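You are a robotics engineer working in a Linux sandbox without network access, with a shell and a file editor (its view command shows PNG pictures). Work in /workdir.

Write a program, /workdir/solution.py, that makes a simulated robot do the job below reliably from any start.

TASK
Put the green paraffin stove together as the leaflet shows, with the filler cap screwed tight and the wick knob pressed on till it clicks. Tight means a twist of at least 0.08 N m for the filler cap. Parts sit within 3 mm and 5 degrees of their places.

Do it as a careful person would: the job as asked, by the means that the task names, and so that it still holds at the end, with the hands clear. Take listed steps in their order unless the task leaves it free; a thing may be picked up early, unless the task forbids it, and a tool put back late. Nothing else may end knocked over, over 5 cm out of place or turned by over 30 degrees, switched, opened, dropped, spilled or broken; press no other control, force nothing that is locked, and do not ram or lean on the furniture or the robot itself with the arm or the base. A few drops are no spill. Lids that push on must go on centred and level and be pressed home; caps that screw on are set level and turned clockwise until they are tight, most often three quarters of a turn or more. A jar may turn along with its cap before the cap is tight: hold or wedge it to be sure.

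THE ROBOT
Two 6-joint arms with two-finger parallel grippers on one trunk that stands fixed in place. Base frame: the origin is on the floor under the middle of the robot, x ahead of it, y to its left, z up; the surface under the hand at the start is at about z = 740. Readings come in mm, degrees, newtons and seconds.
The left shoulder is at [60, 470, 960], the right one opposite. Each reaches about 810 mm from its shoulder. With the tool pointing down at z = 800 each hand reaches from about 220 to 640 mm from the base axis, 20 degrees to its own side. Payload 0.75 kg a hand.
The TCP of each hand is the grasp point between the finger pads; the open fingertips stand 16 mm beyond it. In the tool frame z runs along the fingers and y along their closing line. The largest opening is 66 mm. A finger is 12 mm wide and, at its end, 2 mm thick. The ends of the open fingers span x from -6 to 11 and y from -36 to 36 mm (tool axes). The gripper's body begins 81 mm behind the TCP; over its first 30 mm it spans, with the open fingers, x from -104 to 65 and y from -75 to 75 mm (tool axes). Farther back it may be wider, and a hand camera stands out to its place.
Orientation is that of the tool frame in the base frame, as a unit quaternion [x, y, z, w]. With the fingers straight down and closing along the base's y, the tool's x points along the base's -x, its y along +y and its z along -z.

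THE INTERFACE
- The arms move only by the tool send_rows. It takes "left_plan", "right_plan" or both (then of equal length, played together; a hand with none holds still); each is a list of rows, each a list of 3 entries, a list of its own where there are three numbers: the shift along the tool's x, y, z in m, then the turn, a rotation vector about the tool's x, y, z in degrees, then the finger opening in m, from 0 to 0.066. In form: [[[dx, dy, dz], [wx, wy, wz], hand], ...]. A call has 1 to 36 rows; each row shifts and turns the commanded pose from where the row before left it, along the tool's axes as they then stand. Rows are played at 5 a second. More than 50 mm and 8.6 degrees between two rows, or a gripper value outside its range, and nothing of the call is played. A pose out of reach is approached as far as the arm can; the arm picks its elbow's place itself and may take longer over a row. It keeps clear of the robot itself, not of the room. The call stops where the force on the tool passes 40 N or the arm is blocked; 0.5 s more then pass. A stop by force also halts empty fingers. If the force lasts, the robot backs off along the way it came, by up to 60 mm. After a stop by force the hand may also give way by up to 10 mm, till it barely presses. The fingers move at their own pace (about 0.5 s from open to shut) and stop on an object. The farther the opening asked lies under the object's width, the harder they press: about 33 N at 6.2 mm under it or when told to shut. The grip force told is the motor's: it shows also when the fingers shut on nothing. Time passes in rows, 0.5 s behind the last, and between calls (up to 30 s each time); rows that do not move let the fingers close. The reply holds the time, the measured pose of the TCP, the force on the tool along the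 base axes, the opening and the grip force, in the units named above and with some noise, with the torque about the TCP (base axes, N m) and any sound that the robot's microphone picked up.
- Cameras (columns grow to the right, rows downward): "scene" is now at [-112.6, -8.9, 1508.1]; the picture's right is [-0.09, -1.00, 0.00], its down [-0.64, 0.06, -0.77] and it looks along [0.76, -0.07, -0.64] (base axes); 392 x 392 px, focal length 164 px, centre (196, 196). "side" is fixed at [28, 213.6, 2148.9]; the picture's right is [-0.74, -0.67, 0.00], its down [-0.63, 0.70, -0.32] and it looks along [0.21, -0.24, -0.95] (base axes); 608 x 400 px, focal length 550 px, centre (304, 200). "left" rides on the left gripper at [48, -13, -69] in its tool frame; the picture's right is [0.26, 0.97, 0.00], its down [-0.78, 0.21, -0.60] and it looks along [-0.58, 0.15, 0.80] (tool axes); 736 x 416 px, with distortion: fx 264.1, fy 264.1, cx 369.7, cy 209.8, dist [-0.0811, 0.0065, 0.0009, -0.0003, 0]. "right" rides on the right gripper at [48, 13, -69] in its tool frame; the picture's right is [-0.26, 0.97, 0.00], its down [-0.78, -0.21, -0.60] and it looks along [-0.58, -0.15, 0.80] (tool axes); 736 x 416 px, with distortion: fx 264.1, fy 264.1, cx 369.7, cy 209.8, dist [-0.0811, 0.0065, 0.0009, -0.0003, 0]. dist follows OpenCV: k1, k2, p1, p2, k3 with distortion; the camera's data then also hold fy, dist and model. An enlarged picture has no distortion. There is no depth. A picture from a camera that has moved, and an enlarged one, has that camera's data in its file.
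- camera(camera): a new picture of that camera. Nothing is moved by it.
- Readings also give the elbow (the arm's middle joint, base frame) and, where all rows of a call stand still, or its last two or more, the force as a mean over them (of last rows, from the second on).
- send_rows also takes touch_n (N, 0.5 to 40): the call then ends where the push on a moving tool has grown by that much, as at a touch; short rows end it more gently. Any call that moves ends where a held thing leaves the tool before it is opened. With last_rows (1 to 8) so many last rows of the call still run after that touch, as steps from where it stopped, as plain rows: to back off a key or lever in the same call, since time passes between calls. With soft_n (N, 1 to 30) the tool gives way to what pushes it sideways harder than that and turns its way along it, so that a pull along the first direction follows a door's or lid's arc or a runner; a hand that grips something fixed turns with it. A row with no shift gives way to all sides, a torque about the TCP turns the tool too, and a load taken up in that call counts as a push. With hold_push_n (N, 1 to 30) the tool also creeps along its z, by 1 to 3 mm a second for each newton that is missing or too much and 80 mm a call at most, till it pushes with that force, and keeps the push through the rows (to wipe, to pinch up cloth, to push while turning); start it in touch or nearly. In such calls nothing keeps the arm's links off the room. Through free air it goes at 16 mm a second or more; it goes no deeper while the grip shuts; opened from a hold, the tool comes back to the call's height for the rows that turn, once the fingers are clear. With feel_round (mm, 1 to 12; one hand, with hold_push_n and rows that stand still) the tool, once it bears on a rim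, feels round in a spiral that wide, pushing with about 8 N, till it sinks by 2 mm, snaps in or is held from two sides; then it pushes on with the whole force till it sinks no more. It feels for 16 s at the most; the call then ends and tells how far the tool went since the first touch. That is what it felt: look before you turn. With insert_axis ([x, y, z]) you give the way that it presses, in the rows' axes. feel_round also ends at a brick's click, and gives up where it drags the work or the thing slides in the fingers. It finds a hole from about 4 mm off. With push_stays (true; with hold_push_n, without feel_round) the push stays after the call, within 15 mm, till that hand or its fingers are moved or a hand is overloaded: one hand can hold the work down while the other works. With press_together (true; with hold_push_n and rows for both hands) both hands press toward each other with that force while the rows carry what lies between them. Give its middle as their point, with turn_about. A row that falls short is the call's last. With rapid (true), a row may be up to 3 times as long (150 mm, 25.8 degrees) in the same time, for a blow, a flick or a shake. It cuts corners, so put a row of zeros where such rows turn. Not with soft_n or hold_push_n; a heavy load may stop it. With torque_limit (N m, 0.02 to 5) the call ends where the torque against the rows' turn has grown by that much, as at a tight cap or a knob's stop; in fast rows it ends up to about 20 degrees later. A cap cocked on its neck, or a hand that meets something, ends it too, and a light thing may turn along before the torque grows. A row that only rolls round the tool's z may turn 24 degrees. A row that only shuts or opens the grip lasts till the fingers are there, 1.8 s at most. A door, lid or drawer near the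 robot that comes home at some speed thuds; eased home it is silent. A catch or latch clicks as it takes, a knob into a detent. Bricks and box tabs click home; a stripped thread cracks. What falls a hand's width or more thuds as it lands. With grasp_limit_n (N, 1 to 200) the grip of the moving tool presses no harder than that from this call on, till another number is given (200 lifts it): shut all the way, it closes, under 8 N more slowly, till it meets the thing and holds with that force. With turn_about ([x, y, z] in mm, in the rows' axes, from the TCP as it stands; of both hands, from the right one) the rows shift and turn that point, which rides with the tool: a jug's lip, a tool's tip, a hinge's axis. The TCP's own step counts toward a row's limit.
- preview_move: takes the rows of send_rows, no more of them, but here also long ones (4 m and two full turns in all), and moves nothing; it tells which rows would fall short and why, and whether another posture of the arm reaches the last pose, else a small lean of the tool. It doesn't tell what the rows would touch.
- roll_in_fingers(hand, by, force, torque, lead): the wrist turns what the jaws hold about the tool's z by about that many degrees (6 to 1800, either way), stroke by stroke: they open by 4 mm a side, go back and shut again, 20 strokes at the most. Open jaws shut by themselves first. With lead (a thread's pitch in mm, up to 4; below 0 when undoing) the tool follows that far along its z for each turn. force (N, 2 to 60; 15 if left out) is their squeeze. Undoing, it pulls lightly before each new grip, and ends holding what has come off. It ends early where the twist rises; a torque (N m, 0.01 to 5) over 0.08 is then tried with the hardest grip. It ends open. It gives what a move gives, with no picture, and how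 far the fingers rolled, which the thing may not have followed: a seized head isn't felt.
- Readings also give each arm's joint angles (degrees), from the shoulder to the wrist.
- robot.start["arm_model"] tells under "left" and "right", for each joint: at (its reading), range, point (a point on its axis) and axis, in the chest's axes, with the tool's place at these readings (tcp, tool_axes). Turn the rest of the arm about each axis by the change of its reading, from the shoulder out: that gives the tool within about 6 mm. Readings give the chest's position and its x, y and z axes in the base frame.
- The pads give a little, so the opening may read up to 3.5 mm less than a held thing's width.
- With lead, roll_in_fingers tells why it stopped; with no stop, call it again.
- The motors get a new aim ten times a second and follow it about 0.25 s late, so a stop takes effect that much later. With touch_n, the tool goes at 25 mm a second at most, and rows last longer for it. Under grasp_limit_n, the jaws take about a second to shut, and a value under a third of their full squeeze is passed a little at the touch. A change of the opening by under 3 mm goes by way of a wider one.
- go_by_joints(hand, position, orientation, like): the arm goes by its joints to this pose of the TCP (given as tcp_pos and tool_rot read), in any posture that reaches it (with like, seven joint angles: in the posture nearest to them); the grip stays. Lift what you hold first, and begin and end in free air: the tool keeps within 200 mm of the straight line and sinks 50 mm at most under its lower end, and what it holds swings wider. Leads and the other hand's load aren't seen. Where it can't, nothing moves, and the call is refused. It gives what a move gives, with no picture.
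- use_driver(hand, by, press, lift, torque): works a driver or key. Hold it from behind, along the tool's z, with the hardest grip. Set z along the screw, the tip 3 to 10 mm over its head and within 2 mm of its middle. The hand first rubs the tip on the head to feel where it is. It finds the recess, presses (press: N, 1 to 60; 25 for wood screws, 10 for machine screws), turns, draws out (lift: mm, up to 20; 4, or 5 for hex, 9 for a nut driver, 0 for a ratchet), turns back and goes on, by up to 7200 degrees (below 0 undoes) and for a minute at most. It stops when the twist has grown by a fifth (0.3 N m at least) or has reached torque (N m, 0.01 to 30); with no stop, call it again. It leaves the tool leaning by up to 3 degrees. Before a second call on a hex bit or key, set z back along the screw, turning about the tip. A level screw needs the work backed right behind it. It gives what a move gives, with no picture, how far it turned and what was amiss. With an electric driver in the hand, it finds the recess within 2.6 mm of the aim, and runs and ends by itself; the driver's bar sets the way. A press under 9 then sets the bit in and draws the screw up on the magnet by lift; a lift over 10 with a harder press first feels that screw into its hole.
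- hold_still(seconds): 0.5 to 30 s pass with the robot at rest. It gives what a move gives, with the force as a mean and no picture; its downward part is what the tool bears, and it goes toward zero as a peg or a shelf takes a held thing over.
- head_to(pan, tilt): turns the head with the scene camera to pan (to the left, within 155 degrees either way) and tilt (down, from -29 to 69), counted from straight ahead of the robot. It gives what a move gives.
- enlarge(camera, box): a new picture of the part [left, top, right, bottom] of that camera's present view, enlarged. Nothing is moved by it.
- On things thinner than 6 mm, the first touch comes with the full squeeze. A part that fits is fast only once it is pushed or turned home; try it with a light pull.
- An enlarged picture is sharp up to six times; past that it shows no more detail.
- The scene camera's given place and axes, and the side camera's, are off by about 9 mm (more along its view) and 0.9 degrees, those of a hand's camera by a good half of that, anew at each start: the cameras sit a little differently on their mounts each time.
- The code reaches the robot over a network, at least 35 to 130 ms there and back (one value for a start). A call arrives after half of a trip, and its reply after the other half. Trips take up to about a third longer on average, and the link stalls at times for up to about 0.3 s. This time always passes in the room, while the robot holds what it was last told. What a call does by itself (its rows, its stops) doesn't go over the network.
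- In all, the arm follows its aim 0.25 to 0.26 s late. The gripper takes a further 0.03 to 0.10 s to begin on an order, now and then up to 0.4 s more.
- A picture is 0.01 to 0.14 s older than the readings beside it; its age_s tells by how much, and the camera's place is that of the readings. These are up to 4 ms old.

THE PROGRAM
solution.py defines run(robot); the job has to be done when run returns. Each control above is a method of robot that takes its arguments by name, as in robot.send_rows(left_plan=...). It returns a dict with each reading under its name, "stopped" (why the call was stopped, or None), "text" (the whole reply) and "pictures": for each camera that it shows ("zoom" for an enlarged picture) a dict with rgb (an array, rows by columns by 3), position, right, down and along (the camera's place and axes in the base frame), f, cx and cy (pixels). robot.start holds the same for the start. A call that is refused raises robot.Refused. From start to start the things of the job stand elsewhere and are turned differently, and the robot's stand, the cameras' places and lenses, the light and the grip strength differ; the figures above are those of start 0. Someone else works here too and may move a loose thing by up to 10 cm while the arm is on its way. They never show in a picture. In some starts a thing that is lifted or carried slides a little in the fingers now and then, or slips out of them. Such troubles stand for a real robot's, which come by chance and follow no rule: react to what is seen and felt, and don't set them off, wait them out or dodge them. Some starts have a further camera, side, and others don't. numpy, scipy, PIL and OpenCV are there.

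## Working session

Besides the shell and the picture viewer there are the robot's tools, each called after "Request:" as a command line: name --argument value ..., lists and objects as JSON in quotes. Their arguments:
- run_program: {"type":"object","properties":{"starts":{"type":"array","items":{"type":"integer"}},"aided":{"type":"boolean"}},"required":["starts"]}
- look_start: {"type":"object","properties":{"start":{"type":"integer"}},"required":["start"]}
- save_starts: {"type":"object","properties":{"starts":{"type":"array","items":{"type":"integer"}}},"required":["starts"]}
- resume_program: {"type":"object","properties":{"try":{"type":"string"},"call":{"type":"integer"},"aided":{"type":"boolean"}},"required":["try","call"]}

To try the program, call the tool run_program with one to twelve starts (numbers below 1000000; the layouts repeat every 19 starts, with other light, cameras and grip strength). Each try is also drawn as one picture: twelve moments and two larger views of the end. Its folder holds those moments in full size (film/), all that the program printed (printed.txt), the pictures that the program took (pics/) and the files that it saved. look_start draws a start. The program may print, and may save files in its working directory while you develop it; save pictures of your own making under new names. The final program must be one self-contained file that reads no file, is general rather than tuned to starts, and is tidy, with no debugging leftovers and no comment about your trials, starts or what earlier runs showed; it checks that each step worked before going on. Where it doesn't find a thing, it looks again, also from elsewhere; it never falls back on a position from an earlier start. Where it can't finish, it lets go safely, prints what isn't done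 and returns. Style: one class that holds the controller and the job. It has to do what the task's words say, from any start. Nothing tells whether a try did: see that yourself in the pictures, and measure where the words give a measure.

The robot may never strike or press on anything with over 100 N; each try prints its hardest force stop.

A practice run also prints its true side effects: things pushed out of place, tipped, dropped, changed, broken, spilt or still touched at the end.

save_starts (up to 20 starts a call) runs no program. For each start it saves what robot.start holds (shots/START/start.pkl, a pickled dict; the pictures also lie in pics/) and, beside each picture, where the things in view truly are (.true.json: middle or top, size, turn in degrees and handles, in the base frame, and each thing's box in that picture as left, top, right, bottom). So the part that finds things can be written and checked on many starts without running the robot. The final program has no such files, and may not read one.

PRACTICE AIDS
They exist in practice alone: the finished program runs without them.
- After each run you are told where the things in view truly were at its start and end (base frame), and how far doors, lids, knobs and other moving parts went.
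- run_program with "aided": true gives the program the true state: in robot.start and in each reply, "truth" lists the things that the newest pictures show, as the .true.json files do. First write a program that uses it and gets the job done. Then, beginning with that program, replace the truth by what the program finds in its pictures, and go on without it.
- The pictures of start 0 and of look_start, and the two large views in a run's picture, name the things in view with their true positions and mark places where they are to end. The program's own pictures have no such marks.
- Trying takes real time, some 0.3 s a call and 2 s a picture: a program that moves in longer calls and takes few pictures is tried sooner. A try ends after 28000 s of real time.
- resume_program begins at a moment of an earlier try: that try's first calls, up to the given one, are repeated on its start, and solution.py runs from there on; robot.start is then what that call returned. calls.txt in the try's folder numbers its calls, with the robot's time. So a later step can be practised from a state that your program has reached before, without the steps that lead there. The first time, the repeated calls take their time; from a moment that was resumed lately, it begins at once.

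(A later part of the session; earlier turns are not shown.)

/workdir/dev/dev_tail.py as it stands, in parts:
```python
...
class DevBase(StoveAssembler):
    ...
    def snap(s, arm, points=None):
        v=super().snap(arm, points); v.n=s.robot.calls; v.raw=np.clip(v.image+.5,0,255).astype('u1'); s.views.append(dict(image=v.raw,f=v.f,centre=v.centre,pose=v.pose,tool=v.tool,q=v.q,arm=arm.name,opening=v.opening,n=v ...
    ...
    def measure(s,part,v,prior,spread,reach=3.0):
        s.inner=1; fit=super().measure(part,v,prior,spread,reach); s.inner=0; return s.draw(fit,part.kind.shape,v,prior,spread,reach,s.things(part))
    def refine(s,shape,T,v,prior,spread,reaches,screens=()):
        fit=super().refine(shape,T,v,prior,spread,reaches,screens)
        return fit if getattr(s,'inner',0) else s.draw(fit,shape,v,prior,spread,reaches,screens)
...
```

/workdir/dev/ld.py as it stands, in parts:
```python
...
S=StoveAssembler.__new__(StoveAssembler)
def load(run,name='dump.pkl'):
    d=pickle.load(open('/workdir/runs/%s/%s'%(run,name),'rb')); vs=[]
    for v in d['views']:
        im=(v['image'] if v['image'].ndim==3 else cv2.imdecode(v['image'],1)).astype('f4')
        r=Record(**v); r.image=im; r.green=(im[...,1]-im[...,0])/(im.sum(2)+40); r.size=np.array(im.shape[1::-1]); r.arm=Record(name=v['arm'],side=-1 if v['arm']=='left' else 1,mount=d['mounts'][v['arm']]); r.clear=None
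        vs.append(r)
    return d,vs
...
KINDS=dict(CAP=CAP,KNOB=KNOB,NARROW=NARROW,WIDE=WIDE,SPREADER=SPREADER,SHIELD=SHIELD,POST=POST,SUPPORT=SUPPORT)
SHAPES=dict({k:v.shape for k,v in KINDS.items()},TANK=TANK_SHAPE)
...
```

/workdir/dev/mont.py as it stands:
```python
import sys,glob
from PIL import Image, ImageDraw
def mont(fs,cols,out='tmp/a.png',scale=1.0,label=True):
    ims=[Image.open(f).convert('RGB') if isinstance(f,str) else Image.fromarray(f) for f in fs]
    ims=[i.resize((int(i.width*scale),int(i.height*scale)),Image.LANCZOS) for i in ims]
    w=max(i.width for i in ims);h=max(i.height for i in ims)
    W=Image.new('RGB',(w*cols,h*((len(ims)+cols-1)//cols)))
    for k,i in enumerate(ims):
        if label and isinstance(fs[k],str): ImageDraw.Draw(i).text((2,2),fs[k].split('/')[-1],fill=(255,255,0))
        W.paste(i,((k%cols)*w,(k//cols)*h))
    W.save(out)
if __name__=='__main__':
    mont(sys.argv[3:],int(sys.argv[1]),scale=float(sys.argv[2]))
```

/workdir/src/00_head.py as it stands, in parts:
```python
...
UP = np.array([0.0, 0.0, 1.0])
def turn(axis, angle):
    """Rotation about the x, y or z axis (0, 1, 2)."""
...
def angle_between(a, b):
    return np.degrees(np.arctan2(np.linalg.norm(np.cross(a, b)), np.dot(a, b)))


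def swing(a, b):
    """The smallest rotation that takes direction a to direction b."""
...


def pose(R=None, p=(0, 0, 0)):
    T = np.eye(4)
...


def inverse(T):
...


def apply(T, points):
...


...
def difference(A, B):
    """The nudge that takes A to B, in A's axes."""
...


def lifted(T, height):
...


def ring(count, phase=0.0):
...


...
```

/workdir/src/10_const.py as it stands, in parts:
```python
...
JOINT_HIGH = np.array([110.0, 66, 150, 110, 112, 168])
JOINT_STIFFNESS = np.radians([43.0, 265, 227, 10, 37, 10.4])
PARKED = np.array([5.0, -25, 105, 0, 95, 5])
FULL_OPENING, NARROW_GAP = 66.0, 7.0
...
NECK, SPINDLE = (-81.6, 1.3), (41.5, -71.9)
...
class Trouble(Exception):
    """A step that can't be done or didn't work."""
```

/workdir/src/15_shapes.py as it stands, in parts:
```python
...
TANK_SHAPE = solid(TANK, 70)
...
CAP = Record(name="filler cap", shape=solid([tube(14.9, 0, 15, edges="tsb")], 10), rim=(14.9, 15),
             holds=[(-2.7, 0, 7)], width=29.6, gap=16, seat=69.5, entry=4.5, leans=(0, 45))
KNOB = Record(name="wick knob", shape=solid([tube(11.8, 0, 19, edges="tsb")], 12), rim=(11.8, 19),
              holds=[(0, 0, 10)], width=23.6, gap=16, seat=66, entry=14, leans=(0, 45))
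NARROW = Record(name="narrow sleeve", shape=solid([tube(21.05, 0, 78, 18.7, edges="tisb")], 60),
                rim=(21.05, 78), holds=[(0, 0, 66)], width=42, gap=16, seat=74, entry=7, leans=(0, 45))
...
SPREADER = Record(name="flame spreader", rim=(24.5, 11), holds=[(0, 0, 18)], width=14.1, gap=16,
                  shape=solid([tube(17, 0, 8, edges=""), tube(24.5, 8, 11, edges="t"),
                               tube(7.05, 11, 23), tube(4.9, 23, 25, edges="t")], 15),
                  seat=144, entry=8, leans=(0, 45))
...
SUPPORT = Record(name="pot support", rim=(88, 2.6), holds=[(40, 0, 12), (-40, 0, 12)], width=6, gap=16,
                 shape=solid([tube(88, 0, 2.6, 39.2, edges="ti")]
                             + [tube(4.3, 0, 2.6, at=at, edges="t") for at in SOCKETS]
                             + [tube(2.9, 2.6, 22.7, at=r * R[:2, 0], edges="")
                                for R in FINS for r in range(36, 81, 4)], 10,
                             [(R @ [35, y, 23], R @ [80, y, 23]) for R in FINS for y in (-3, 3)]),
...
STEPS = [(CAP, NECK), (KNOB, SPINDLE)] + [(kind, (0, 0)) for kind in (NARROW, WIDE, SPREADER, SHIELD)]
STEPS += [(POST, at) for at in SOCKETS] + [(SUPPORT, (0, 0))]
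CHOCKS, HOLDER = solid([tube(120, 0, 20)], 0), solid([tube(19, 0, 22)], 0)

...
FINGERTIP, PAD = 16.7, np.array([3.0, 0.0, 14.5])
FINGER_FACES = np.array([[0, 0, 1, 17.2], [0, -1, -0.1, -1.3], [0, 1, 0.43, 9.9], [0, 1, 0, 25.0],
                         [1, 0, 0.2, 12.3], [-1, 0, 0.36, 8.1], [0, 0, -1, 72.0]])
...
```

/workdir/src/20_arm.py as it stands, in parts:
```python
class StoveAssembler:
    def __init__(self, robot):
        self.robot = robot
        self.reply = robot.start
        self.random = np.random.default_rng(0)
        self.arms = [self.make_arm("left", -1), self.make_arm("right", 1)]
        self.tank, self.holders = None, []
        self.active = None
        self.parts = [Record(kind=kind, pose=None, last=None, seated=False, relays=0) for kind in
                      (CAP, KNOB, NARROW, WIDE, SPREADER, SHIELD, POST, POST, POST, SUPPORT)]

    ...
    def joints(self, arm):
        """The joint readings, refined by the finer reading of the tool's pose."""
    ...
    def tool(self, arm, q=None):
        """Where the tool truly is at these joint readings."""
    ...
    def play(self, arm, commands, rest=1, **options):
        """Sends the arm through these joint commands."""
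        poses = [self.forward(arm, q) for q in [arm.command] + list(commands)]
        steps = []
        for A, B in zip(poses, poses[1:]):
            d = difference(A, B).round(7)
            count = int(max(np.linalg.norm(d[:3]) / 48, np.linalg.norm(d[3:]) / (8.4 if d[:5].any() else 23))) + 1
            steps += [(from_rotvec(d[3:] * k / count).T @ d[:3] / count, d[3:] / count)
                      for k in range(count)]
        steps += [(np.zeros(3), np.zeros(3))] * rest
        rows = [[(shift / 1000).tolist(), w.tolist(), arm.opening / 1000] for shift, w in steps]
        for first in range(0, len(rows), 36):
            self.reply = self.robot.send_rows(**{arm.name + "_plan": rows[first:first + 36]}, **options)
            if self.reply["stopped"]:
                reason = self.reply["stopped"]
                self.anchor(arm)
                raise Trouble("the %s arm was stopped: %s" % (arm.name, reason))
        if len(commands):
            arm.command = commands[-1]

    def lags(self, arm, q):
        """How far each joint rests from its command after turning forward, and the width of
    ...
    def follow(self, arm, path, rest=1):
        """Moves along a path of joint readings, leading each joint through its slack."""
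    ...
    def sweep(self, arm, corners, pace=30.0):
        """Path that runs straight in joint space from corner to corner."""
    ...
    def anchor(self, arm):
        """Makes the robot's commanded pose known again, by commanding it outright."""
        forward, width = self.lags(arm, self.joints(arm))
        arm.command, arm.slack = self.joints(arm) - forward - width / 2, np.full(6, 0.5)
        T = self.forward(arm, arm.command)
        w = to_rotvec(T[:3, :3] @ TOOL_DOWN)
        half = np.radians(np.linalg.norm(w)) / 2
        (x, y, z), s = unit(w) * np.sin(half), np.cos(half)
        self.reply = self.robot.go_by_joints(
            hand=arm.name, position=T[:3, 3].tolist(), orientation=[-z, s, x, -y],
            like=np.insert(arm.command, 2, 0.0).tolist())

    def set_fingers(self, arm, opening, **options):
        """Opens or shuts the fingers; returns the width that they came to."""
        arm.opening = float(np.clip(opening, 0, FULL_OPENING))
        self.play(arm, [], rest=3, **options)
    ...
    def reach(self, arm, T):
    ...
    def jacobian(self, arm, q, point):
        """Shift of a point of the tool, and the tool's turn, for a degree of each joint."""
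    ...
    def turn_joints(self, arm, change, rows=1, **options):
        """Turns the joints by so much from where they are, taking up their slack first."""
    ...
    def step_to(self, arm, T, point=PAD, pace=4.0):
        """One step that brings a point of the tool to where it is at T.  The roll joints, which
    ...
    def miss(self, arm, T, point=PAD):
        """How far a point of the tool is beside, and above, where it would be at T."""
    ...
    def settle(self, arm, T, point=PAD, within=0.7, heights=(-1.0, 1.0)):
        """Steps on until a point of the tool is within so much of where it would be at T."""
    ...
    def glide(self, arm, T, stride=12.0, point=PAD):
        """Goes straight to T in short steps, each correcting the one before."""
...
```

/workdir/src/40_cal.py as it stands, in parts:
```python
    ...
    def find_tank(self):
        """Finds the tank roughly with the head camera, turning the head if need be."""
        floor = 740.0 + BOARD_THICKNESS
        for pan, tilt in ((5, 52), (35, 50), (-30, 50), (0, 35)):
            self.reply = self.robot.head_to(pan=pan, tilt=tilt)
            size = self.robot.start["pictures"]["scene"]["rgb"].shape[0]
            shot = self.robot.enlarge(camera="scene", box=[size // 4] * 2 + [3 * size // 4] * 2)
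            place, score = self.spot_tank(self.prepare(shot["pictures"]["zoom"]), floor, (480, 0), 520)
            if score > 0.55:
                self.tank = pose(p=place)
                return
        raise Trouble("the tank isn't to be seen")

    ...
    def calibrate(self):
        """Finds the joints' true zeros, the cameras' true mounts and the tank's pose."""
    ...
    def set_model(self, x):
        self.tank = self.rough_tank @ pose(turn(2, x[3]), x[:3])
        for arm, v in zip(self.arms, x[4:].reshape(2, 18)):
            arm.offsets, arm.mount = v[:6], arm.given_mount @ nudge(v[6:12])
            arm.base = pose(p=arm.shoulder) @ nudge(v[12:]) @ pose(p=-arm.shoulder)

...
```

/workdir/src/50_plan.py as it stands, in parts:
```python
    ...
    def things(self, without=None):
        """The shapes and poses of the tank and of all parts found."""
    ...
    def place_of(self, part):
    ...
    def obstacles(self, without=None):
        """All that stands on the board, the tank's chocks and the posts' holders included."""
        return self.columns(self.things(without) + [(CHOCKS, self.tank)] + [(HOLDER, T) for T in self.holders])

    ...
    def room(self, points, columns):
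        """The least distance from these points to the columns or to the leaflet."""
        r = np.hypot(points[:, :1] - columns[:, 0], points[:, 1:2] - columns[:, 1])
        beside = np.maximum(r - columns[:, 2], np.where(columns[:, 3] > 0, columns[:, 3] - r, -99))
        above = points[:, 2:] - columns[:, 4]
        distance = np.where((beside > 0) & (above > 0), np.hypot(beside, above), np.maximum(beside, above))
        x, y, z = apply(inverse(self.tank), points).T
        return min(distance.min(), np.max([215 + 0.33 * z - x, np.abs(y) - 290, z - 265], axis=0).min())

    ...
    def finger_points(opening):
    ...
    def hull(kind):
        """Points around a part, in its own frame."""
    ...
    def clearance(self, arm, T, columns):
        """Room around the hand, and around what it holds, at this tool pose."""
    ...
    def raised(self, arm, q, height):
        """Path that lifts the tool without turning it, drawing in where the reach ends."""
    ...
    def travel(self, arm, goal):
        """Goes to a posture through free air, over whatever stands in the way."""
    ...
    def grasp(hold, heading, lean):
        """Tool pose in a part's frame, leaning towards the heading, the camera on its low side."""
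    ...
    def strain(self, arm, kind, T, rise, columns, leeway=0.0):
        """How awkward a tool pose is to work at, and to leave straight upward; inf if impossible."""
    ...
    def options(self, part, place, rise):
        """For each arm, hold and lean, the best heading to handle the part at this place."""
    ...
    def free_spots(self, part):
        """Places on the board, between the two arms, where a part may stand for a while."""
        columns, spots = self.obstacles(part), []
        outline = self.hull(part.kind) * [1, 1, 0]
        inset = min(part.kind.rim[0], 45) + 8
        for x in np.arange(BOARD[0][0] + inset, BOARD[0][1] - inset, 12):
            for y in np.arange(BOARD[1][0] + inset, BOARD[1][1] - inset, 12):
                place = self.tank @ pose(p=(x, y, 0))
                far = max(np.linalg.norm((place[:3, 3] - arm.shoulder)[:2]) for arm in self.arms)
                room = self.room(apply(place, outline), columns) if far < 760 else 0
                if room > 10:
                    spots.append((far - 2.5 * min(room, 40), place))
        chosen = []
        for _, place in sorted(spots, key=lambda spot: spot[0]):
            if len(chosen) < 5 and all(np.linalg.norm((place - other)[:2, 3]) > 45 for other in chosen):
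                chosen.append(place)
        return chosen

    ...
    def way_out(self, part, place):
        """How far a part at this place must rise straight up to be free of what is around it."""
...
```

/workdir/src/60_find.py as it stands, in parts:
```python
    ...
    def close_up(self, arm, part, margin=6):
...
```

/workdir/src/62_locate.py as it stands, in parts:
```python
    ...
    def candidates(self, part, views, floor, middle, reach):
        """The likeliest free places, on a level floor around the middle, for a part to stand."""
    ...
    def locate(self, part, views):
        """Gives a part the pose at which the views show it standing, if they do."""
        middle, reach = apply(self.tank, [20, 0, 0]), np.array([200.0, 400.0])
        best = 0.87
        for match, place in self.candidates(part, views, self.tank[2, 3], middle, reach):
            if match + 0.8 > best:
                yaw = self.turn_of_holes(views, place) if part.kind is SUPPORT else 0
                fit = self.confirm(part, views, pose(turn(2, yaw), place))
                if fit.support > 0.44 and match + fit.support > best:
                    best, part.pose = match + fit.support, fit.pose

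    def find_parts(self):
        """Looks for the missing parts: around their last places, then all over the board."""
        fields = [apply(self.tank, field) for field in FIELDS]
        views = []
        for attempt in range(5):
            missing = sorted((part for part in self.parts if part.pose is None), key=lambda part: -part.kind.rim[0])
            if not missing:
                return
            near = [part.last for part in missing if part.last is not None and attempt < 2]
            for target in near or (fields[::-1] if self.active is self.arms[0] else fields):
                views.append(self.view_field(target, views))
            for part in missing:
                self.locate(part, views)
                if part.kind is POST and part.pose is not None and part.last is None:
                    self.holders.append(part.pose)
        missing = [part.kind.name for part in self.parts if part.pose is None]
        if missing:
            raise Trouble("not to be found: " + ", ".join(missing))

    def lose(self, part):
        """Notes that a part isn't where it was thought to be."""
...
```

View /workdir/tmp/a.png

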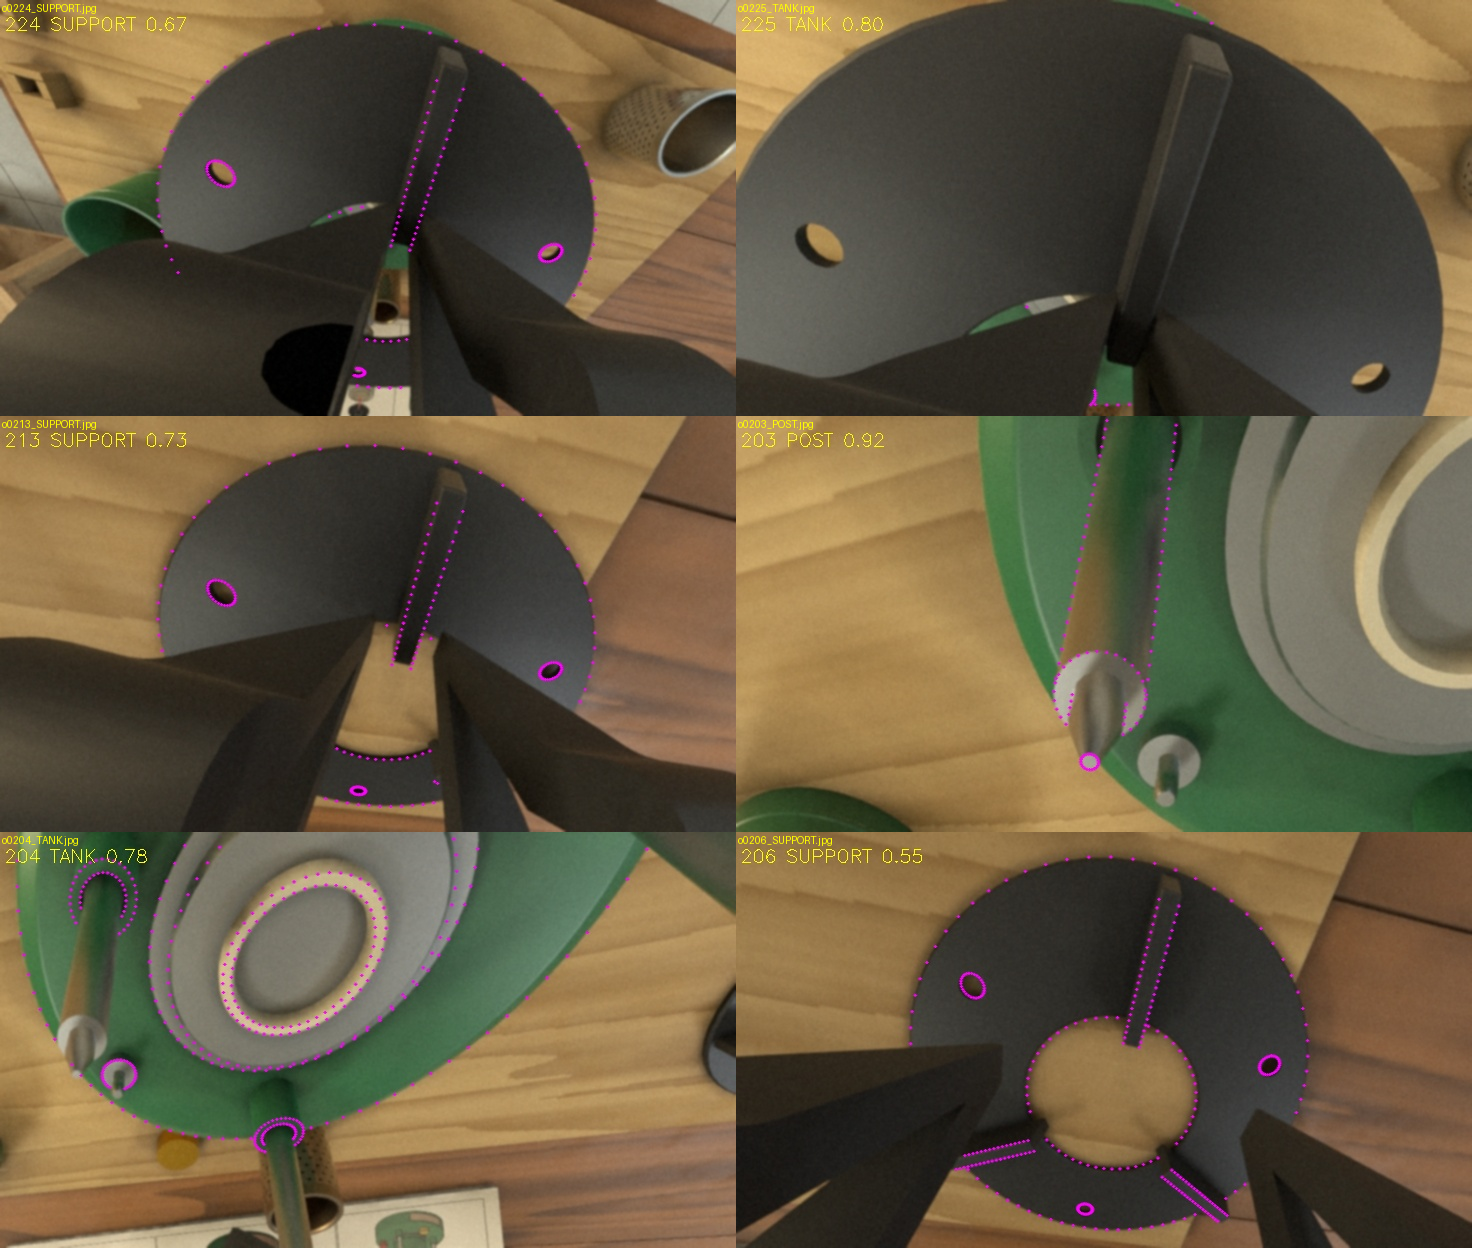

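```bash
cd /workdir; cp -r src tmp/src_017; cat > src/70_handle.py <<'E'

    # -------------------------------------------------------------- picking up

    def opening_at(self, kind, T, columns):
        """The opening that leaves most room, to the part and to its neighbours, at this pose."""
        def room(gap):
            return min(gap / 2, self.room(apply(T, self.finger_points(kind.width + gap)), columns))
        return kind.width + max(np.linspace(kind.gap, min(kind.gap, NARROW_GAP), 5), key=room)

    def resight(self, arm, part, spread, reach):
        """Measures a standing part afresh, from where the hand is."""
        fit = self.measure(part, self.close_up(arm, part, 6 + reach), part.pose, spread, reach)
        if fit.support < 0.4 or fit.count < 25:
            self.lose(part)
            raise Trouble("the %s is no longer where it was seen" % part.kind.name)
        part.pose = fit.pose

    def seize(self, part, way):
        """Comes down on a part, looking again on the way, and shuts the fingers on it."""
        arm, kind = way.arm, part.kind
        hold = self.grasp(way.hold, way.heading, way.lean)
        over = max(t.high for t in kind.shape.tubes) - way.hold[2] + 8
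        columns = self.obstacles()
        start = self.reach(arm, part.pose @ hold @ pose(p=(0, 0, -20 * (way.lean > 5))))
        for rise in over + (15 if way.lean > 5 else 35) + np.arange(0, 100, 15):
            hover = self.raised(arm, start, rise)[-1]
            if self.clearance(arm, self.tool(arm, hover), columns) > 15:
                break
        self.travel(arm, hover)
        self.resight(arm, part, [3, 3, 1.2, 0.6, 0.6, 3], 4)
        T = part.pose @ hold
        self.set_fingers(arm, self.opening_at(kind, T, self.obstacles(part)))
        self.glide(arm, lifted(T, over + 4), 20)
        self.settle(arm, lifted(T, over), within=1.5, heights=(-4, 6))
        self.glide(arm, lifted(T, 4), 7)
        self.resight(arm, part, [1.2, 1.2, 1, 0.4, 0.4, 1], 2)
        self.settle(arm, part.pose @ hold)
        arm.grip = inverse(self.tool(arm)) @ part.pose
        arm.grip[1, 3] -= apply(arm.grip, turn(2, way.heading) @ way.hold)[1]
        self.set_fingers(arm, 0, grasp_limit_n=200)
        arm.held = part
        self.check_width(arm)

    def pick(self, part, way):
        self.seize(part, way)
        self.glide(way.arm, lifted(self.tool(way.arm), self.way_out(part, part.pose)), 9)
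        self.check_grip(way.arm)

    def grips(self, arm):
        """Whether the fingers stand as far apart as the held part is wide."""
        return -5 < self.reply[arm.name + "_gripper_width"] - arm.held.kind.width < 3 \
            and self.reply[arm.name + "_gripper_width"] > 1.2

    def check_width(self, arm):
        if not self.grips(arm):
            raise Trouble("the %s isn't in the fingers" % arm.held.kind.name)

    def check_grip(self, arm):
        """Measures how the held part lies in the fingers, allowing for its having slid."""
        part = arm.held
        self.check_width(arm)
        view = self.close_up(arm, part, 12)
        fits = [self.measure(part, view, view.tool @ slide @ arm.grip, [1, 1, 1.5, 2, 2, 1], 3) for slide in SLIDES]
        fit = max(fits, key=lambda fit: fit.support + 0.04 * (fit is fits[0]))
        if fit.support < 0.35:
            raise Trouble("the %s isn't to be seen in the fingers" % part.kind.name)
        arm.grip = inverse(view.tool) @ fit.pose

    # ------------------------------------------------------------ putting down

    def move_tank(self, T):
        """Notes a new pose of the tank, and of what is fitted to it."""
        for part in self.parts:
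            if part.seated and part.pose is not None:
                part.pose = T @ inverse(self.tank) @ part.pose
        self.tank = T

    def see_tank(self, arm):
        """The tank's pose as this hand sees it from here, or as last seen if it is hidden."""
        view = self.snap(arm, apply(self.tank, np.r_[ring(12) * 108 + UP * 52, ring(12) * 85 + UP * 90]))
        screens = self.things(TANK_SHAPE)
        fit = self.refine(TANK_SHAPE, self.tank, view, self.tank, [1.5, 1.5, 0.8, 0.2, 0.2, 1.2],
                          (4, 3, 2, 1.2, 0.7, 0.5), screens)
        if fit.count < 60:
            return self.tank
        if fit.support < 0.5:
            starts = [self.tank @ pose(turn(2, yaw)) for yaw in range(-24, 25, 6)]
            found = max((self.refine(TANK_SHAPE, T, view, T, [8, 8, 0.8, 0.2, 0.2, 4],
                                     (9, 6, 4, 3, 2, 1.2, 0.7, 0.5), screens) for T in starts),
                        key=lambda fit: fit.support)
            if found.support < 0.6:
                return self.tank
            self.move_tank(found.pose)
            return found.pose
        x, y, _, _, _, yaw = difference(self.tank, fit.pose)
        self.move_tank(self.tank @ pose(turn(2, yaw), (x / 2, y / 2, 0)))
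        return fit.pose

    def carry(self, arm, place):
        """Brings the held part over a place; returns the turn about its axis that suits the arm."""
        part = arm.held
        rise, columns = self.way_out(part, place), self.obstacles(part)
        turns = [pose(turn(2, a)) for a in range(0, 360, 120 if part.kind is SUPPORT else 6)]
        costs = [self.strain(arm, part.kind, place @ spin @ inverse(arm.grip), rise, columns, 3) for spin in turns]
        if min(costs) == np.inf:
            raise Trouble("the %s can't be set down as it is held" % part.kind.name)
        if part.kind is CAP:
            costs = [cost + arm.side * self.reach(arm, place @ spin @ inverse(arm.grip))[5] / 10
                     if cost < np.inf else cost for cost, spin in zip(costs, turns)]
        spin = turns[np.argmin(costs)]
        over = self.reach(arm, lifted(place @ spin @ inverse(arm.grip), rise))
        self.travel(arm, self.raised(arm, over, 10)[-1])
        self.check_grip(arm)
        return spin

    def sink(self, arm, T, push=2.5):
        """Lowers the tool to T and a little against it, or against what stops it before."""
        start, last = self.tool(arm), self.joints(arm)
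        height = above = first = self.miss(arm, T, arm.grip[:3, 3])[1]
        while height > -push and above - height < push + 1:
            height = max(height - 4.5, -push)
            goal = self.reach(arm, lifted(start, height - first))
            self.turn_joints(arm, goal - last, 2)
            last, above = goal, self.miss(arm, T, arm.grip[:3, 3])[1]

    def bear_down(self, arm, force):
        """Adds so much to the held part's push straight down, by bending the soft joints."""
        J = self.jacobian(arm, self.joints(arm), arm.grip[:3, 3])
        self.turn_joints(arm, np.degrees(-force * J[2]) / 1000 / JOINT_STIFFNESS, 3)

    def enter(self, arm, T):
        """Eases the held part into the mouth of its guide; False if it stands on the rim."""
        foot, entry = arm.grip[:3, 3], arm.held.kind.entry
        self.settle(arm, lifted(T, entry + 2.2), foot, 0.4, (-1.6, 1.2))
        for _ in range(4):
            above = self.miss(arm, T, foot)[1]
            if above < entry - 2:
                return True
            self.step_to(arm, lifted(T, above - 1.8), foot)
        return self.miss(arm, T, foot)[1] < entry - 2

    def drive_home(self, arm, place):
        """Pushes the held part down its guide, the knob till it clicks; False if it sticks."""
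        part = arm.held
        self.sink(arm, place @ inverse(arm.grip))
        for push in range(5 if part.kind is KNOB else 3):
            if push:
                self.bear_down(arm, 3.5)
            if part.kind is KNOB and self.clicked:
                return True
            self.check_grip(arm)
            down = self.place_of(part)[2, 3] - place[2, 3] < 2.6
            if down and part.kind is not KNOB:
                break
        return down

    def see_seat(self, arm, seat):
        """Where the held part is to go, by a new picture."""
        place = self.see_tank(arm) @ seat
        if arm.held.kind is SPREADER:
            sleeve = next(part for part in self.parts if part.kind is NARROW)
            fit = self.measure(sleeve, self.close_up(arm, sleeve), sleeve.pose, [1.2, 1.2, 0.8, 0.3, 0.3, 1], 2)
            if fit.support > 0.4:
                place[:2, 3] = apply(fit.pose, UP * NARROW.rim[1])[:2]
        return place

    def insert(self, arm, seat):
        """Lowers the held part onto a seat of the tank, trying a little aside if it won't go in."""
        entry = arm.held.kind.entry
        seat = seat @ self.carry(arm, self.tank @ seat)
        T = self.see_seat(arm, seat) @ inverse(arm.grip)
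        if self.miss(arm, T)[1] > entry + 35:
            self.glide(arm, lifted(T, entry + 14), 14, arm.grip[:3, 3])
            self.check_grip(arm)
            T = self.see_seat(arm, seat) @ inverse(arm.grip)
        for shift in np.r_[np.zeros((2, 3)), 0.9 * ring(4), 1.8 * ring(4, 45)]:
            T = pose(p=shift) @ T
            self.glide(arm, lifted(T, entry + 8), 14, arm.grip[:3, 3])
            self.step_to(arm, lifted(T, entry + 4), arm.grip[:3, 3])
            if self.enter(arm, T) and self.drive_home(arm, T @ arm.grip):
                return
            self.relax(arm)
            self.glide(arm, lifted(self.tool(arm), entry + 10 - self.miss(arm, T, arm.grip[:3, 3])[1]), 9)
            self.check_grip(arm)
            T = self.see_seat(arm, seat) @ inverse(arm.grip)
        raise Trouble("the %s won't go in" % arm.held.kind.name)

    def set_down(self, arm, spot):
        T = spot @ self.carry(arm, spot) @ inverse(arm.grip)
        self.glide(arm, lifted(T, 8), 14, arm.grip[:3, 3])
        self.step_to(arm, lifted(T, 3), arm.grip[:3, 3])
        self.sink(arm, T)
        self.let_go(arm)

    def relax(self, arm):
        """Takes the push off the joints, so that the hand stays put when it opens."""
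        q = self.joints(arm)
        forward, width = self.lags(arm, q)
        arm.slack = np.full(6, 0.5)
        self.play(arm, [q - forward - width / 2], rest=0)

    def release(self, arm):
        part, T = arm.held, self.tool(arm)
        part.pose = T @ arm.grip
        self.relax(arm)
        self.set_fingers(arm, self.opening_at(part.kind, T, self.obstacles(part)))
        arm.held = None

    def let_go(self, arm):
        """Opens the fingers and lifts them off the part."""
        part, T = arm.held, self.tool(arm)
        self.release(arm)
        top = part.pose[2, 3] + max(t.high for t in part.kind.shape.tubes)
        self.glide(arm, lifted(T, top + 10 - apply(T, PAD)[2]), 8)
        self.follow(arm, self.raised(arm, self.joints(arm), 30))
        self.set_fingers(arm, FULL_OPENING)
E
cat > src/80_job.py <<'E'

    # ---------------------------------------------------------- screwing the cap on

    def roll_room(self, arm, direction):
        """How far the hand can roll clockwise (1) or back (-1)."""
        return JOINT_HIGH[5] - 3 - direction * arm.side * self.joints(arm)[5]

    def roll(self, arm, angle, pace, **options):
        """Rolls the hand clockwise; returns the twist against that, in N m."""
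        self.turn_joints(arm, np.r_[np.zeros(5), arm.side * angle], int(abs(angle) / pace) + 1, **options)
        return self.reply[arm.name + "_ft_torque"][2]

    def stroke(self, arm):
        """Turns the held cap as far as the wrist goes; True if it got tight on the way."""
        for _ in range(12):
            if self.roll_room(arm, 1) < 8:
                break
            try:
                resists = self.roll(arm, min(self.roll_room(arm, 1), 56), 8.1, torque_limit=0.1) > 0.09
            except Trouble:
                resists = True
            if resists and self.grips(arm):
                twists = [self.roll(arm, 1, 0.6) for _ in range(5)]
                if np.mean(twists[1:]) > CAP_TWIST + ROLL_FRICTION:
                    return True
            if not self.grips(arm):
                break
        return False

    def regrip(self, arm):
        """Opens, rolls back, and takes the cap anew on the hand's own axis."""
        cap, axis = arm.held, UP * (PAD[2] + CAP.holds[0][2])
        self.release(arm)
        self.roll(arm, -self.roll_room(arm, -1), 22)
        self.resight(arm, cap, [2.5, 2.5, 3, 0.5, 0.5, 1], 4)
        R = self.tool(arm)[:3, :3]
        R = swing(R[:, 2], -UP) @ R
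        self.settle(arm, pose(R, cap.pose[:3, 3] - R @ axis), axis, 1.0, (-1, 1.5))
        arm.grip, arm.held = inverse(self.tool(arm)) @ cap.pose, cap

    def screw_on(self, arm):
        """Turns the held cap clockwise till it is tight and all the way down."""
        cap = arm.held
        for _ in range(8):
            askew = np.hypot(*arm.grip[:2, 3]) > 2 or angle_between(arm.grip[:3, 2], -UP) > 3
            if askew or self.roll_room(arm, 1) < 60 or not self.grips(arm):
                self.regrip(arm)
            self.set_fingers(arm, 0, grasp_limit_n=CAP_GRIP)
            self.bear_down(arm, 3)
            if self.stroke(arm):
                self.check_grip(arm)
                if apply(inverse(self.tank), self.place_of(cap)[:3, 3])[2] < CAP_HOME + 2.2:
                    return
                self.roll(arm, -self.roll_room(arm, -1), 10)
        raise Trouble("the filler cap doesn't screw down")

    # --------------------------------------------------------------------- the job

    def fetch(self, kind, seat):
        """Takes a part of this kind in the hand that can seat it, by way of the board if need be."""
        for _ in range(4):
            plan = min((self.plan(part, self.tank @ seat) for part in self.parts
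                        if part.kind is kind and not part.seated), key=lambda plan: plan.cost)
            if plan.way is None:
                break
            self.pick(plan.part, plan.way)
            if plan.spot is None:
                return
            self.set_down(plan.way.arm, plan.spot)
            plan.part.relays += 1
        raise Trouble("no arm can take the %s to its place" % kind.name)

    def on_thread(self, part):
        """Whether this is the cap, on its neck and too low to be lifted off."""
        x, y, z = apply(inverse(self.tank), self.place_of(part)[:3, 3])
        return part.kind is CAP and np.hypot(x - NECK[0], y - NECK[1]) < 6 and 55 < z < CAP.seat - 1

    def inspect(self, arm, part, seat):
        """Checks in new pictures that a part which was let go sits in its place."""
        self.resight(arm, part, [3, 3, 3, 2, 2, 3], 4)
        place, middle = self.see_tank(arm) @ seat, UP * part.kind.rim[1] / 2
        if (np.linalg.norm(apply(part.pose, middle) - apply(place, middle)) > 2.7
                or angle_between(part.pose[:3, 2], place[:3, 2]) > 3.5):
            raise Trouble("the %s doesn't sit right" % part.kind.name)

    def fit(self, kind, seat):
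        """One try at a step of the leaflet, from whatever state the last one left."""
        self.find_parts()
        cap = self.parts[0]
        if kind is CAP and self.on_thread(cap):
            ways = self.options(cap, cap.pose, 20).values()
            self.seize(cap, min(ways, key=lambda way: (way.lean, way.cost)))
        else:
            if self.active.held is None:
                self.fetch(kind, seat)
            self.clicked = False
            self.insert(self.active, seat)
        arm, part = self.active, self.active.held
        if kind is CAP:
            self.screw_on(arm)
        part.seated = kind in FASTENED
        self.let_go(arm)
        if kind not in FASTENED:
            self.inspect(arm, part, seat)
        part.seated = True

    def back_off(self, keep):
        """After a mishap: frees the hand upward; a part still in it is kept or stood on the board."""
        arm, part = self.active, self.active.held
        self.anchor(arm)
        if part is not None and not self.grips(arm):
            self.lose(part)
            arm.held = None
        elif part is not None and (part.seated or self.on_thread(part) or part.kind is KNOB and self.clicked):
            part.seated |= part.kind is KNOB
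            self.release(arm)
        if arm.held is None:
            self.set_fingers(arm, max(arm.opening, self.reply[arm.name + "_gripper_width"] + 8))
        self.glide(arm, self.tool(arm, ([self.joints(arm)] + self.raised(arm, self.joints(arm), 40))[-1]), 10)
        if arm.held is not None and not keep:
            self.set_down(arm, self.free_spots(part)[0])

    def mount(self, step):
        """Does a step of the leaflet, recovering from mishaps; False if it can't be done."""
        kind, at = STEPS[step]
        for attempt in range(6):
            try:
                self.fit(kind, pose(p=(*at, kind.seat)))
            except Trouble as trouble:
                print("%s: %s" % (kind.name, trouble))
                self.recover(keep=attempt % 2 == 0)
            if sum(part.seated for part in self.parts) > step:
                return True
        return False

    def recover(self, keep):
        for _ in range(3):
            try:
                return self.back_off(keep)
            except Trouble as trouble:
                print("backing off: %s" % trouble)

    def assemble(self):
        done = 0
        try:
            for arm in self.arms:
                self.anchor(arm)
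                self.follow(arm, self.sweep(arm, [self.joints(arm), PARKED]))
            self.find_tank()
            self.calibrate()
            while done < len(STEPS) and self.mount(done):
                done += 1
            self.travel(self.active, PARKED)
        except (Trouble, self.robot.Refused) as trouble:
            print(trouble)
        if done < len(STEPS):
            print("Not fitted: " + ", ".join(kind.name for kind, _ in STEPS[done:]))
        else:
            print("The stove is assembled.")
E
cat > src/90_run.py <<'E'


def run(robot):
    StoveAssembler(robot).assemble()
E
python3 - <<'E'
def sub(p,a,b,n=1):
    s=open(p).read(); assert a in s,(p,a); open(p,'w').write(s.replace(a,b) if n==0 else s.replace(a,b,n))
sub('src/20_arm.py',"        self.tank, self.holders = None, []\n        self.active = None\n","        self.tank, self.board, self.holders = None, None, []\n        self.active, self.clicked = None, False\n")
sub('src/20_arm.py',"""            if self.reply["stopped"]:
""","""            self.clicked |= any(sound in str(self.reply.get("heard")) for sound in ("snap", "click"))
            if self.reply["stopped"]:
""")
sub('src/20_arm.py',"""        self.reply = self.robot.go_by_joints(
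            hand=arm.name, position=T[:3, 3].tolist(), orientation=[-z, s, x, -y],
            like=np.insert(arm.command, 2, 0.0).tolist())
""","""        try:
            self.reply = self.robot.go_by_joints(
                hand=arm.name, position=T[:3, 3].tolist(), orientation=[-z, s, x, -y],
                like=np.insert(arm.command, 2, 0.0).tolist())
        except self.robot.Refused:
            arm.command = self.joints(arm)
""")
sub('src/40_cal.py',"self.tank = pose(p=place)","self.tank = self.board = pose(p=place)")
sub('src/40_cal.py',"self.tank = self.rough_tank @","self.tank = self.board = self.rough_tank @")
sub('src/50_plan.py',"[(CHOCKS, self.tank)]","[(CHOCKS, self.board)]")
sub('src/50_plan.py',"x, y, z = apply(inverse(self.tank), points).T","x, y, z = apply(inverse(self.board), points).T")
sub('src/50_plan.py',"""        columns, spots = self.obstacles(part), []
        outline = self.hull(part.kind) * [1, 1, 0]
""","""        columns, spots = self.obstacles(part) * [1, 1, 1, 0, 1], []
""")
sub('src/50_plan.py',"place = self.tank @ pose(p=(x, y, 0))","place = self.board @ pose(p=(x, y, 0))")
sub('src/50_plan.py',"room = self.room(apply(place, outline), columns) if far < 760 else 0","room = self.room(place[None, :3, 3], columns) - part.kind.rim[0]")
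sub('src/62_locate.py',"middle, reach = apply(self.tank, [20, 0, 0])","middle, reach = apply(self.board, [20, 0, 0])")
sub('src/62_locate.py',"fields = [apply(self.tank, field)","fields = [apply(self.board, field)")
sub('src/15_shapes.py',"seat=66, entry=14,","seat=66.4, entry=14.6,")
sub('src/15_shapes.py',"CHOCKS, HOLDER =","FASTENED = (CAP, KNOB)\nCAP_HOME, CAP_TWIST, CAP_GRIP, ROLL_FRICTION = 63.3, 0.08, 18.0, 0.045\nCHOCKS, HOLDER =")
sub('src/15_shapes.py',"FINGER_FACES =","""SLIDES = [pose(p=PAD) @ pose(turn(1, tilt), (x, 0, z)) @ pose(p=-PAD)
          for tilt in (0, -8, 8) for x, z in ((0, 0), (0, 4), (0, 8), (0, -4), (4, 2), (-4, 2))]
FINGER_FACES =""")
E
grep -n "kind in FASTENED\|kind not in FASTENED" src/*.py
```

```text
src/80_job.py:101:        part.seated = kind in FASTENED
src/80_job.py:103:        if kind not in FASTENED:
```

```bash
cd /workdir; python3 - <<'E'
def sub(p,a,b,n=1):
    s=open(p).read(); assert a in s,(p,a); open(p,'w').write(s.replace(a,b) if n==0 else s.replace(a,b,n))
sub('src/80_job.py',"            self.clicked = False\n","")
sub('src/70_handle.py',"        arm.held = part\n        self.check_width(arm)","        arm.held, self.clicked = part, False\n        self.check_width(arm)")
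sub('src/80_job.py',"""        self.release(arm)
        self.roll(arm, -self.roll_room(arm, -1), 22)
""","""        self.release(arm)
        height = np.clip(cap.pose[2, 3] - self.tank[2, 3], CAP_HOME, CAP.seat)
        cap.pose = self.tank @ pose(p=(*NECK, height))
        self.roll(arm, -self.roll_room(arm, -1), 22)
""")
sub('src/70_handle.py',"""        entry = arm.held.kind.entry
        seat = seat @ self.carry""","""        entry, arm.held.goal = arm.held.kind.entry, seat
        seat = seat @ self.carry""")
sub('src/20_arm.py',"pose=None, last=None, seated","pose=None, last=None, goal=None, seated")
sub('src/62_locate.py',"""        for match, place in self.candidates(part, views, self.tank[2, 3], middle, reach):
""","""        places = self.candidates(part, views, self.tank[2, 3], middle, reach)
        if part.goal is not None:
            places += [(0.35, apply(self.tank @ part.goal, UP * rise)) for rise in (-6, -3, 0, 3, part.kind.entry)]
        for match, place in places:
""")
E
cat > dev/chk_slide.py <<'E'
exec(open('/workdir/dev/ld.py').read())
import time
rng=np.random.default_rng(1)
for run in sys.argv[1:]:
    d,vs=load(run)
    for v in vs:
        for f in v.fits:
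            if list(f['spread'])!=[1,1,1.5,2,2,1]: continue
            part=Record(kind=KINDS[f['name']]); S.things=lambda p,f=f:[(SHAPES[k],T) for k,T in f['screens']]
            true=inverse(v.tool)@f['pose']; out=[]; t0=time.time()
            for k in range(7):
                sl=np.eye(4) if k==0 else pose(p=PAD)@pose(turn(1,rng.uniform(-11,11)),(rng.uniform(-4,4),0,rng.uniform(-4,9)))@pose(p=-PAD)
                grip=inverse(sl)@true
                fits=[S.measure(part,v,v.tool@s@grip,[1,1,1.5,2,2,1],3) for s in SLIDES]
                fit=max(fits,key=lambda fit:fit.support+0.04*(fit is fits[0]))
                fit=S.measure(part,v,fit.pose,[1,1,1.5,2,2,1],2) if k else fit
                out.append('%.1f/%.2f'%(np.linalg.norm(fit.pose[:3,3]-f['pose'][:3,3]),fit.support))
            print(run[4:],v.n,f['name'],*out,'%.1fs'%((time.time()-t0)/7),flush=True)
E
(python3 dev/chk_slide.py 017_start0 017_start3 > tmp/m1.txt 2>&1 & python3 dev/chk_slide.py 017_start9 017_start12 > tmp/m2.txt 2>&1; wait); cat tmp/m1.txt tmp/m2.txt
```

```text
start0 25 CAP 0.1/0.71 1.0/0.70 0.9/0.68 0.1/0.69 0.1/0.68 0.9/0.67 0.6/0.71 1.7s
start0 28 CAP 0.0/0.73 0.0/0.69 0.4/0.58 0.8/0.68 0.9/0.56 0.0/0.71 0.1/0.69 1.9s
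start0 117 KNOB 0.1/0.65 0.1/0.63 0.1/0.63 0.1/0.64 0.1/0.64 0.1/0.66 0.1/0.64 1.8s
start0 119 KNOB 0.0/0.66 0.3/0.68 0.1/0.66 0.6/0.63 0.3/0.67 0.2/0.67 0.2/0.67 1.9s
start0 181 SHIELD 0.2/0.76 0.2/0.76 1.2/0.55 0.2/0.76 0.2/0.76 1.7/0.55 0.2/0.76 2.8s
start0 183 SHIELD 0.0/0.76 0.3/0.58 0.1/0.77 0.0/0.77 2.4/0.63 0.2/0.70 3.1/0.55 3.1s
start3 21 NARROW 0.0/0.88 0.0/0.88 0.0/0.88 0.0/0.88 0.0/0.88 0.0/0.87 0.0/0.88 2.8s
start3 23 NARROW 0.0/0.93 0.0/0.93 0.0/0.93 0.0/0.93 0.0/0.93 0.0/0.93 0.0/0.93 2.7s
start3 63 WIDE 0.0/0.79 0.0/0.79 0.0/0.79 0.0/0.79 0.0/0.79 0.0/0.79 0.0/0.79 2.5s
start3 65 WIDE 0.0/0.90 0.0/0.90 3.9/0.60 0.0/0.90 3.9/0.60 0.0/0.90 2.5/0.65 2.7s
start3 73 WIDE 0.0/0.94 0.0/0.94 0.0/0.94 0.0/0.94 0.0/0.94 2.4/0.65 0.0/0.94 2.5s
start3 115 SPREADER 0.0/0.80 0.0/0.80 0.1/0.80 0.1/0.80 0.0/0.80 0.0/0.80 0.1/0.80 1.3s
start3 118 SPREADER 0.0/0.79 0.0/0.79 0.0/0.79 0.0/0.79 0.1/0.79 0.0/0.79 0.0/0.79 1.5s
start3 157 SHIELD 2.8/0.75 2.7/0.76 0.6/0.51 2.7/0.76 2.7/0.76 2.7/0.75 3.5/0.53 2.5s
start3 159 SHIELD 2.5/0.77 2.5/0.75 1.6/0.43 2.5/0.75 0.0/0.55 1.9/0.42 2.2/0.62 2.7s
start3 169 SHIELD 2.6/0.76 2.5/0.75 2.5/0.75 0.0/0.53 2.5/0.74 5.2/0.41 4.1/0.43 2.5s
start9 49 POST 0.3/0.98 0.4/0.98 0.4/0.98 0.3/0.98 0.5/0.96 0.1/0.98 0.3/0.98 2.1s
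start9 51 POST 12.4/0.72 0.7/0.65 0.6/0.64 12.5/0.67 5.5/0.56 11.9/0.67 0.7/0.64 2.4s
start9 104 POST 0.2/0.94 0.3/0.93 0.3/0.93 0.5/0.93 0.4/0.93 0.2/0.94 0.3/0.94 2.2s
start9 106 POST 0.3/0.85 2.8/0.63 0.4/0.85 0.6/0.83 0.4/0.84 0.4/0.86 0.3/0.85 2.3s
start9 158 POST 0.3/0.79 0.6/0.79 0.9/0.67 0.5/0.80 1.0/0.80 0.4/0.80 0.6/0.80 2.3s
start9 160 POST 0.3/0.81 2.1/0.80 1.5/0.81 0.9/0.78 1.0/0.79 0.5/0.81 1.5/0.80 2.2s
start9 179 POST 0.1/0.79 1.2/0.71 1.7/0.80 5.4/0.72 1.8/0.79 5.0/0.65 1.9/0.80 2.3s
start9 222 SUPPORT 0.0/0.72 0.5/0.68 0.5/0.68 0.5/0.68 0.0/0.71 2.2/0.60 0.0/0.68 2.7s
start9 224 SUPPORT 0.0/0.67 0.0/0.67 0.3/0.65 0.0/0.67 0.0/0.67 0.0/0.67 0.0/0.67 2.7s
start9 227 SUPPORT 0.0/0.66 0.5/0.66 0.2/0.66 0.0/0.67 2.1/0.59 2.2/0.60 0.0/0.66 2.7s
start9 230 SUPPORT 0.1/0.65 0.2/0.67 0.0/0.65 2.3/0.60 0.0/0.66 0.2/0.65 0.1/0.65 2.8s
start9 233 SUPPORT 0.0/0.65 0.1/0.66 2.2/0.61 0.0/0.66 2.2/0.61 0.0/0.65 0.0/0.65 2.7s
start9 237 SUPPORT 0.4/0.63 0.1/0.62 0.5/0.63 0.5/0.63 1.3/0.55 1.7/0.53 0.5/0.63 2.9s
start12 18 CAP 0.0/0.82 0.8/0.84 1.6/0.75 0.6/0.87 0.1/0.79 0.1/0.79 0.2/0.81 1.3s
start12 20 CAP 0.1/0.83 0.2/0.85 1.7/0.76 0.0/0.82 0.8/0.79 1.8/0.73 0.2/0.80 1.5s
start12 46 CAP 0.1/0.73 0.5/0.75 0.5/0.75 0.1/0.73 0.4/0.78 0.4/0.78 0.3/0.79 1.3s
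start12 48 CAP 0.0/0.71 0.6/0.73 0.8/0.66 0.6/0.77 0.9/0.69 0.6/0.77 0.2/0.69 1.4s
start12 166 KNOB 0.1/0.58 0.1/0.58 0.1/0.57 1.9/0.50 0.0/0.58 2.2/0.50 2.6/0.51 1.7s
start12 169 KNOB 0.1/0.54 0.2/0.56 2.7/0.50 1.7/0.53 0.5/0.57 0.2/0.58 0.1/0.56 1.5s
start12 181 KNOB 0.0/0.55 0.1/0.55 0.0/0.55 0.0/0.55 0.0/0.55 0.1/0.55 0.0/0.55 1.6s
start12 194 KNOB 0.0/0.57 1.4/0.50 0.7/0.56 0.1/0.56 1.6/0.50 0.2/0.57 2.2/0.43 1.5s
start12 252 NARROW 0.9/0.79 0.9/0.80 0.9/0.80 0.9/0.79 0.9/0.79 0.9/0.80 0.9/0.80 2.2s
start12 254 NARROW 0.0/0.96 0.0/0.96 0.0/0.96 0.0/0.96 0.0/0.96 0.0/0.96 0.0/0.96 2.1s
```

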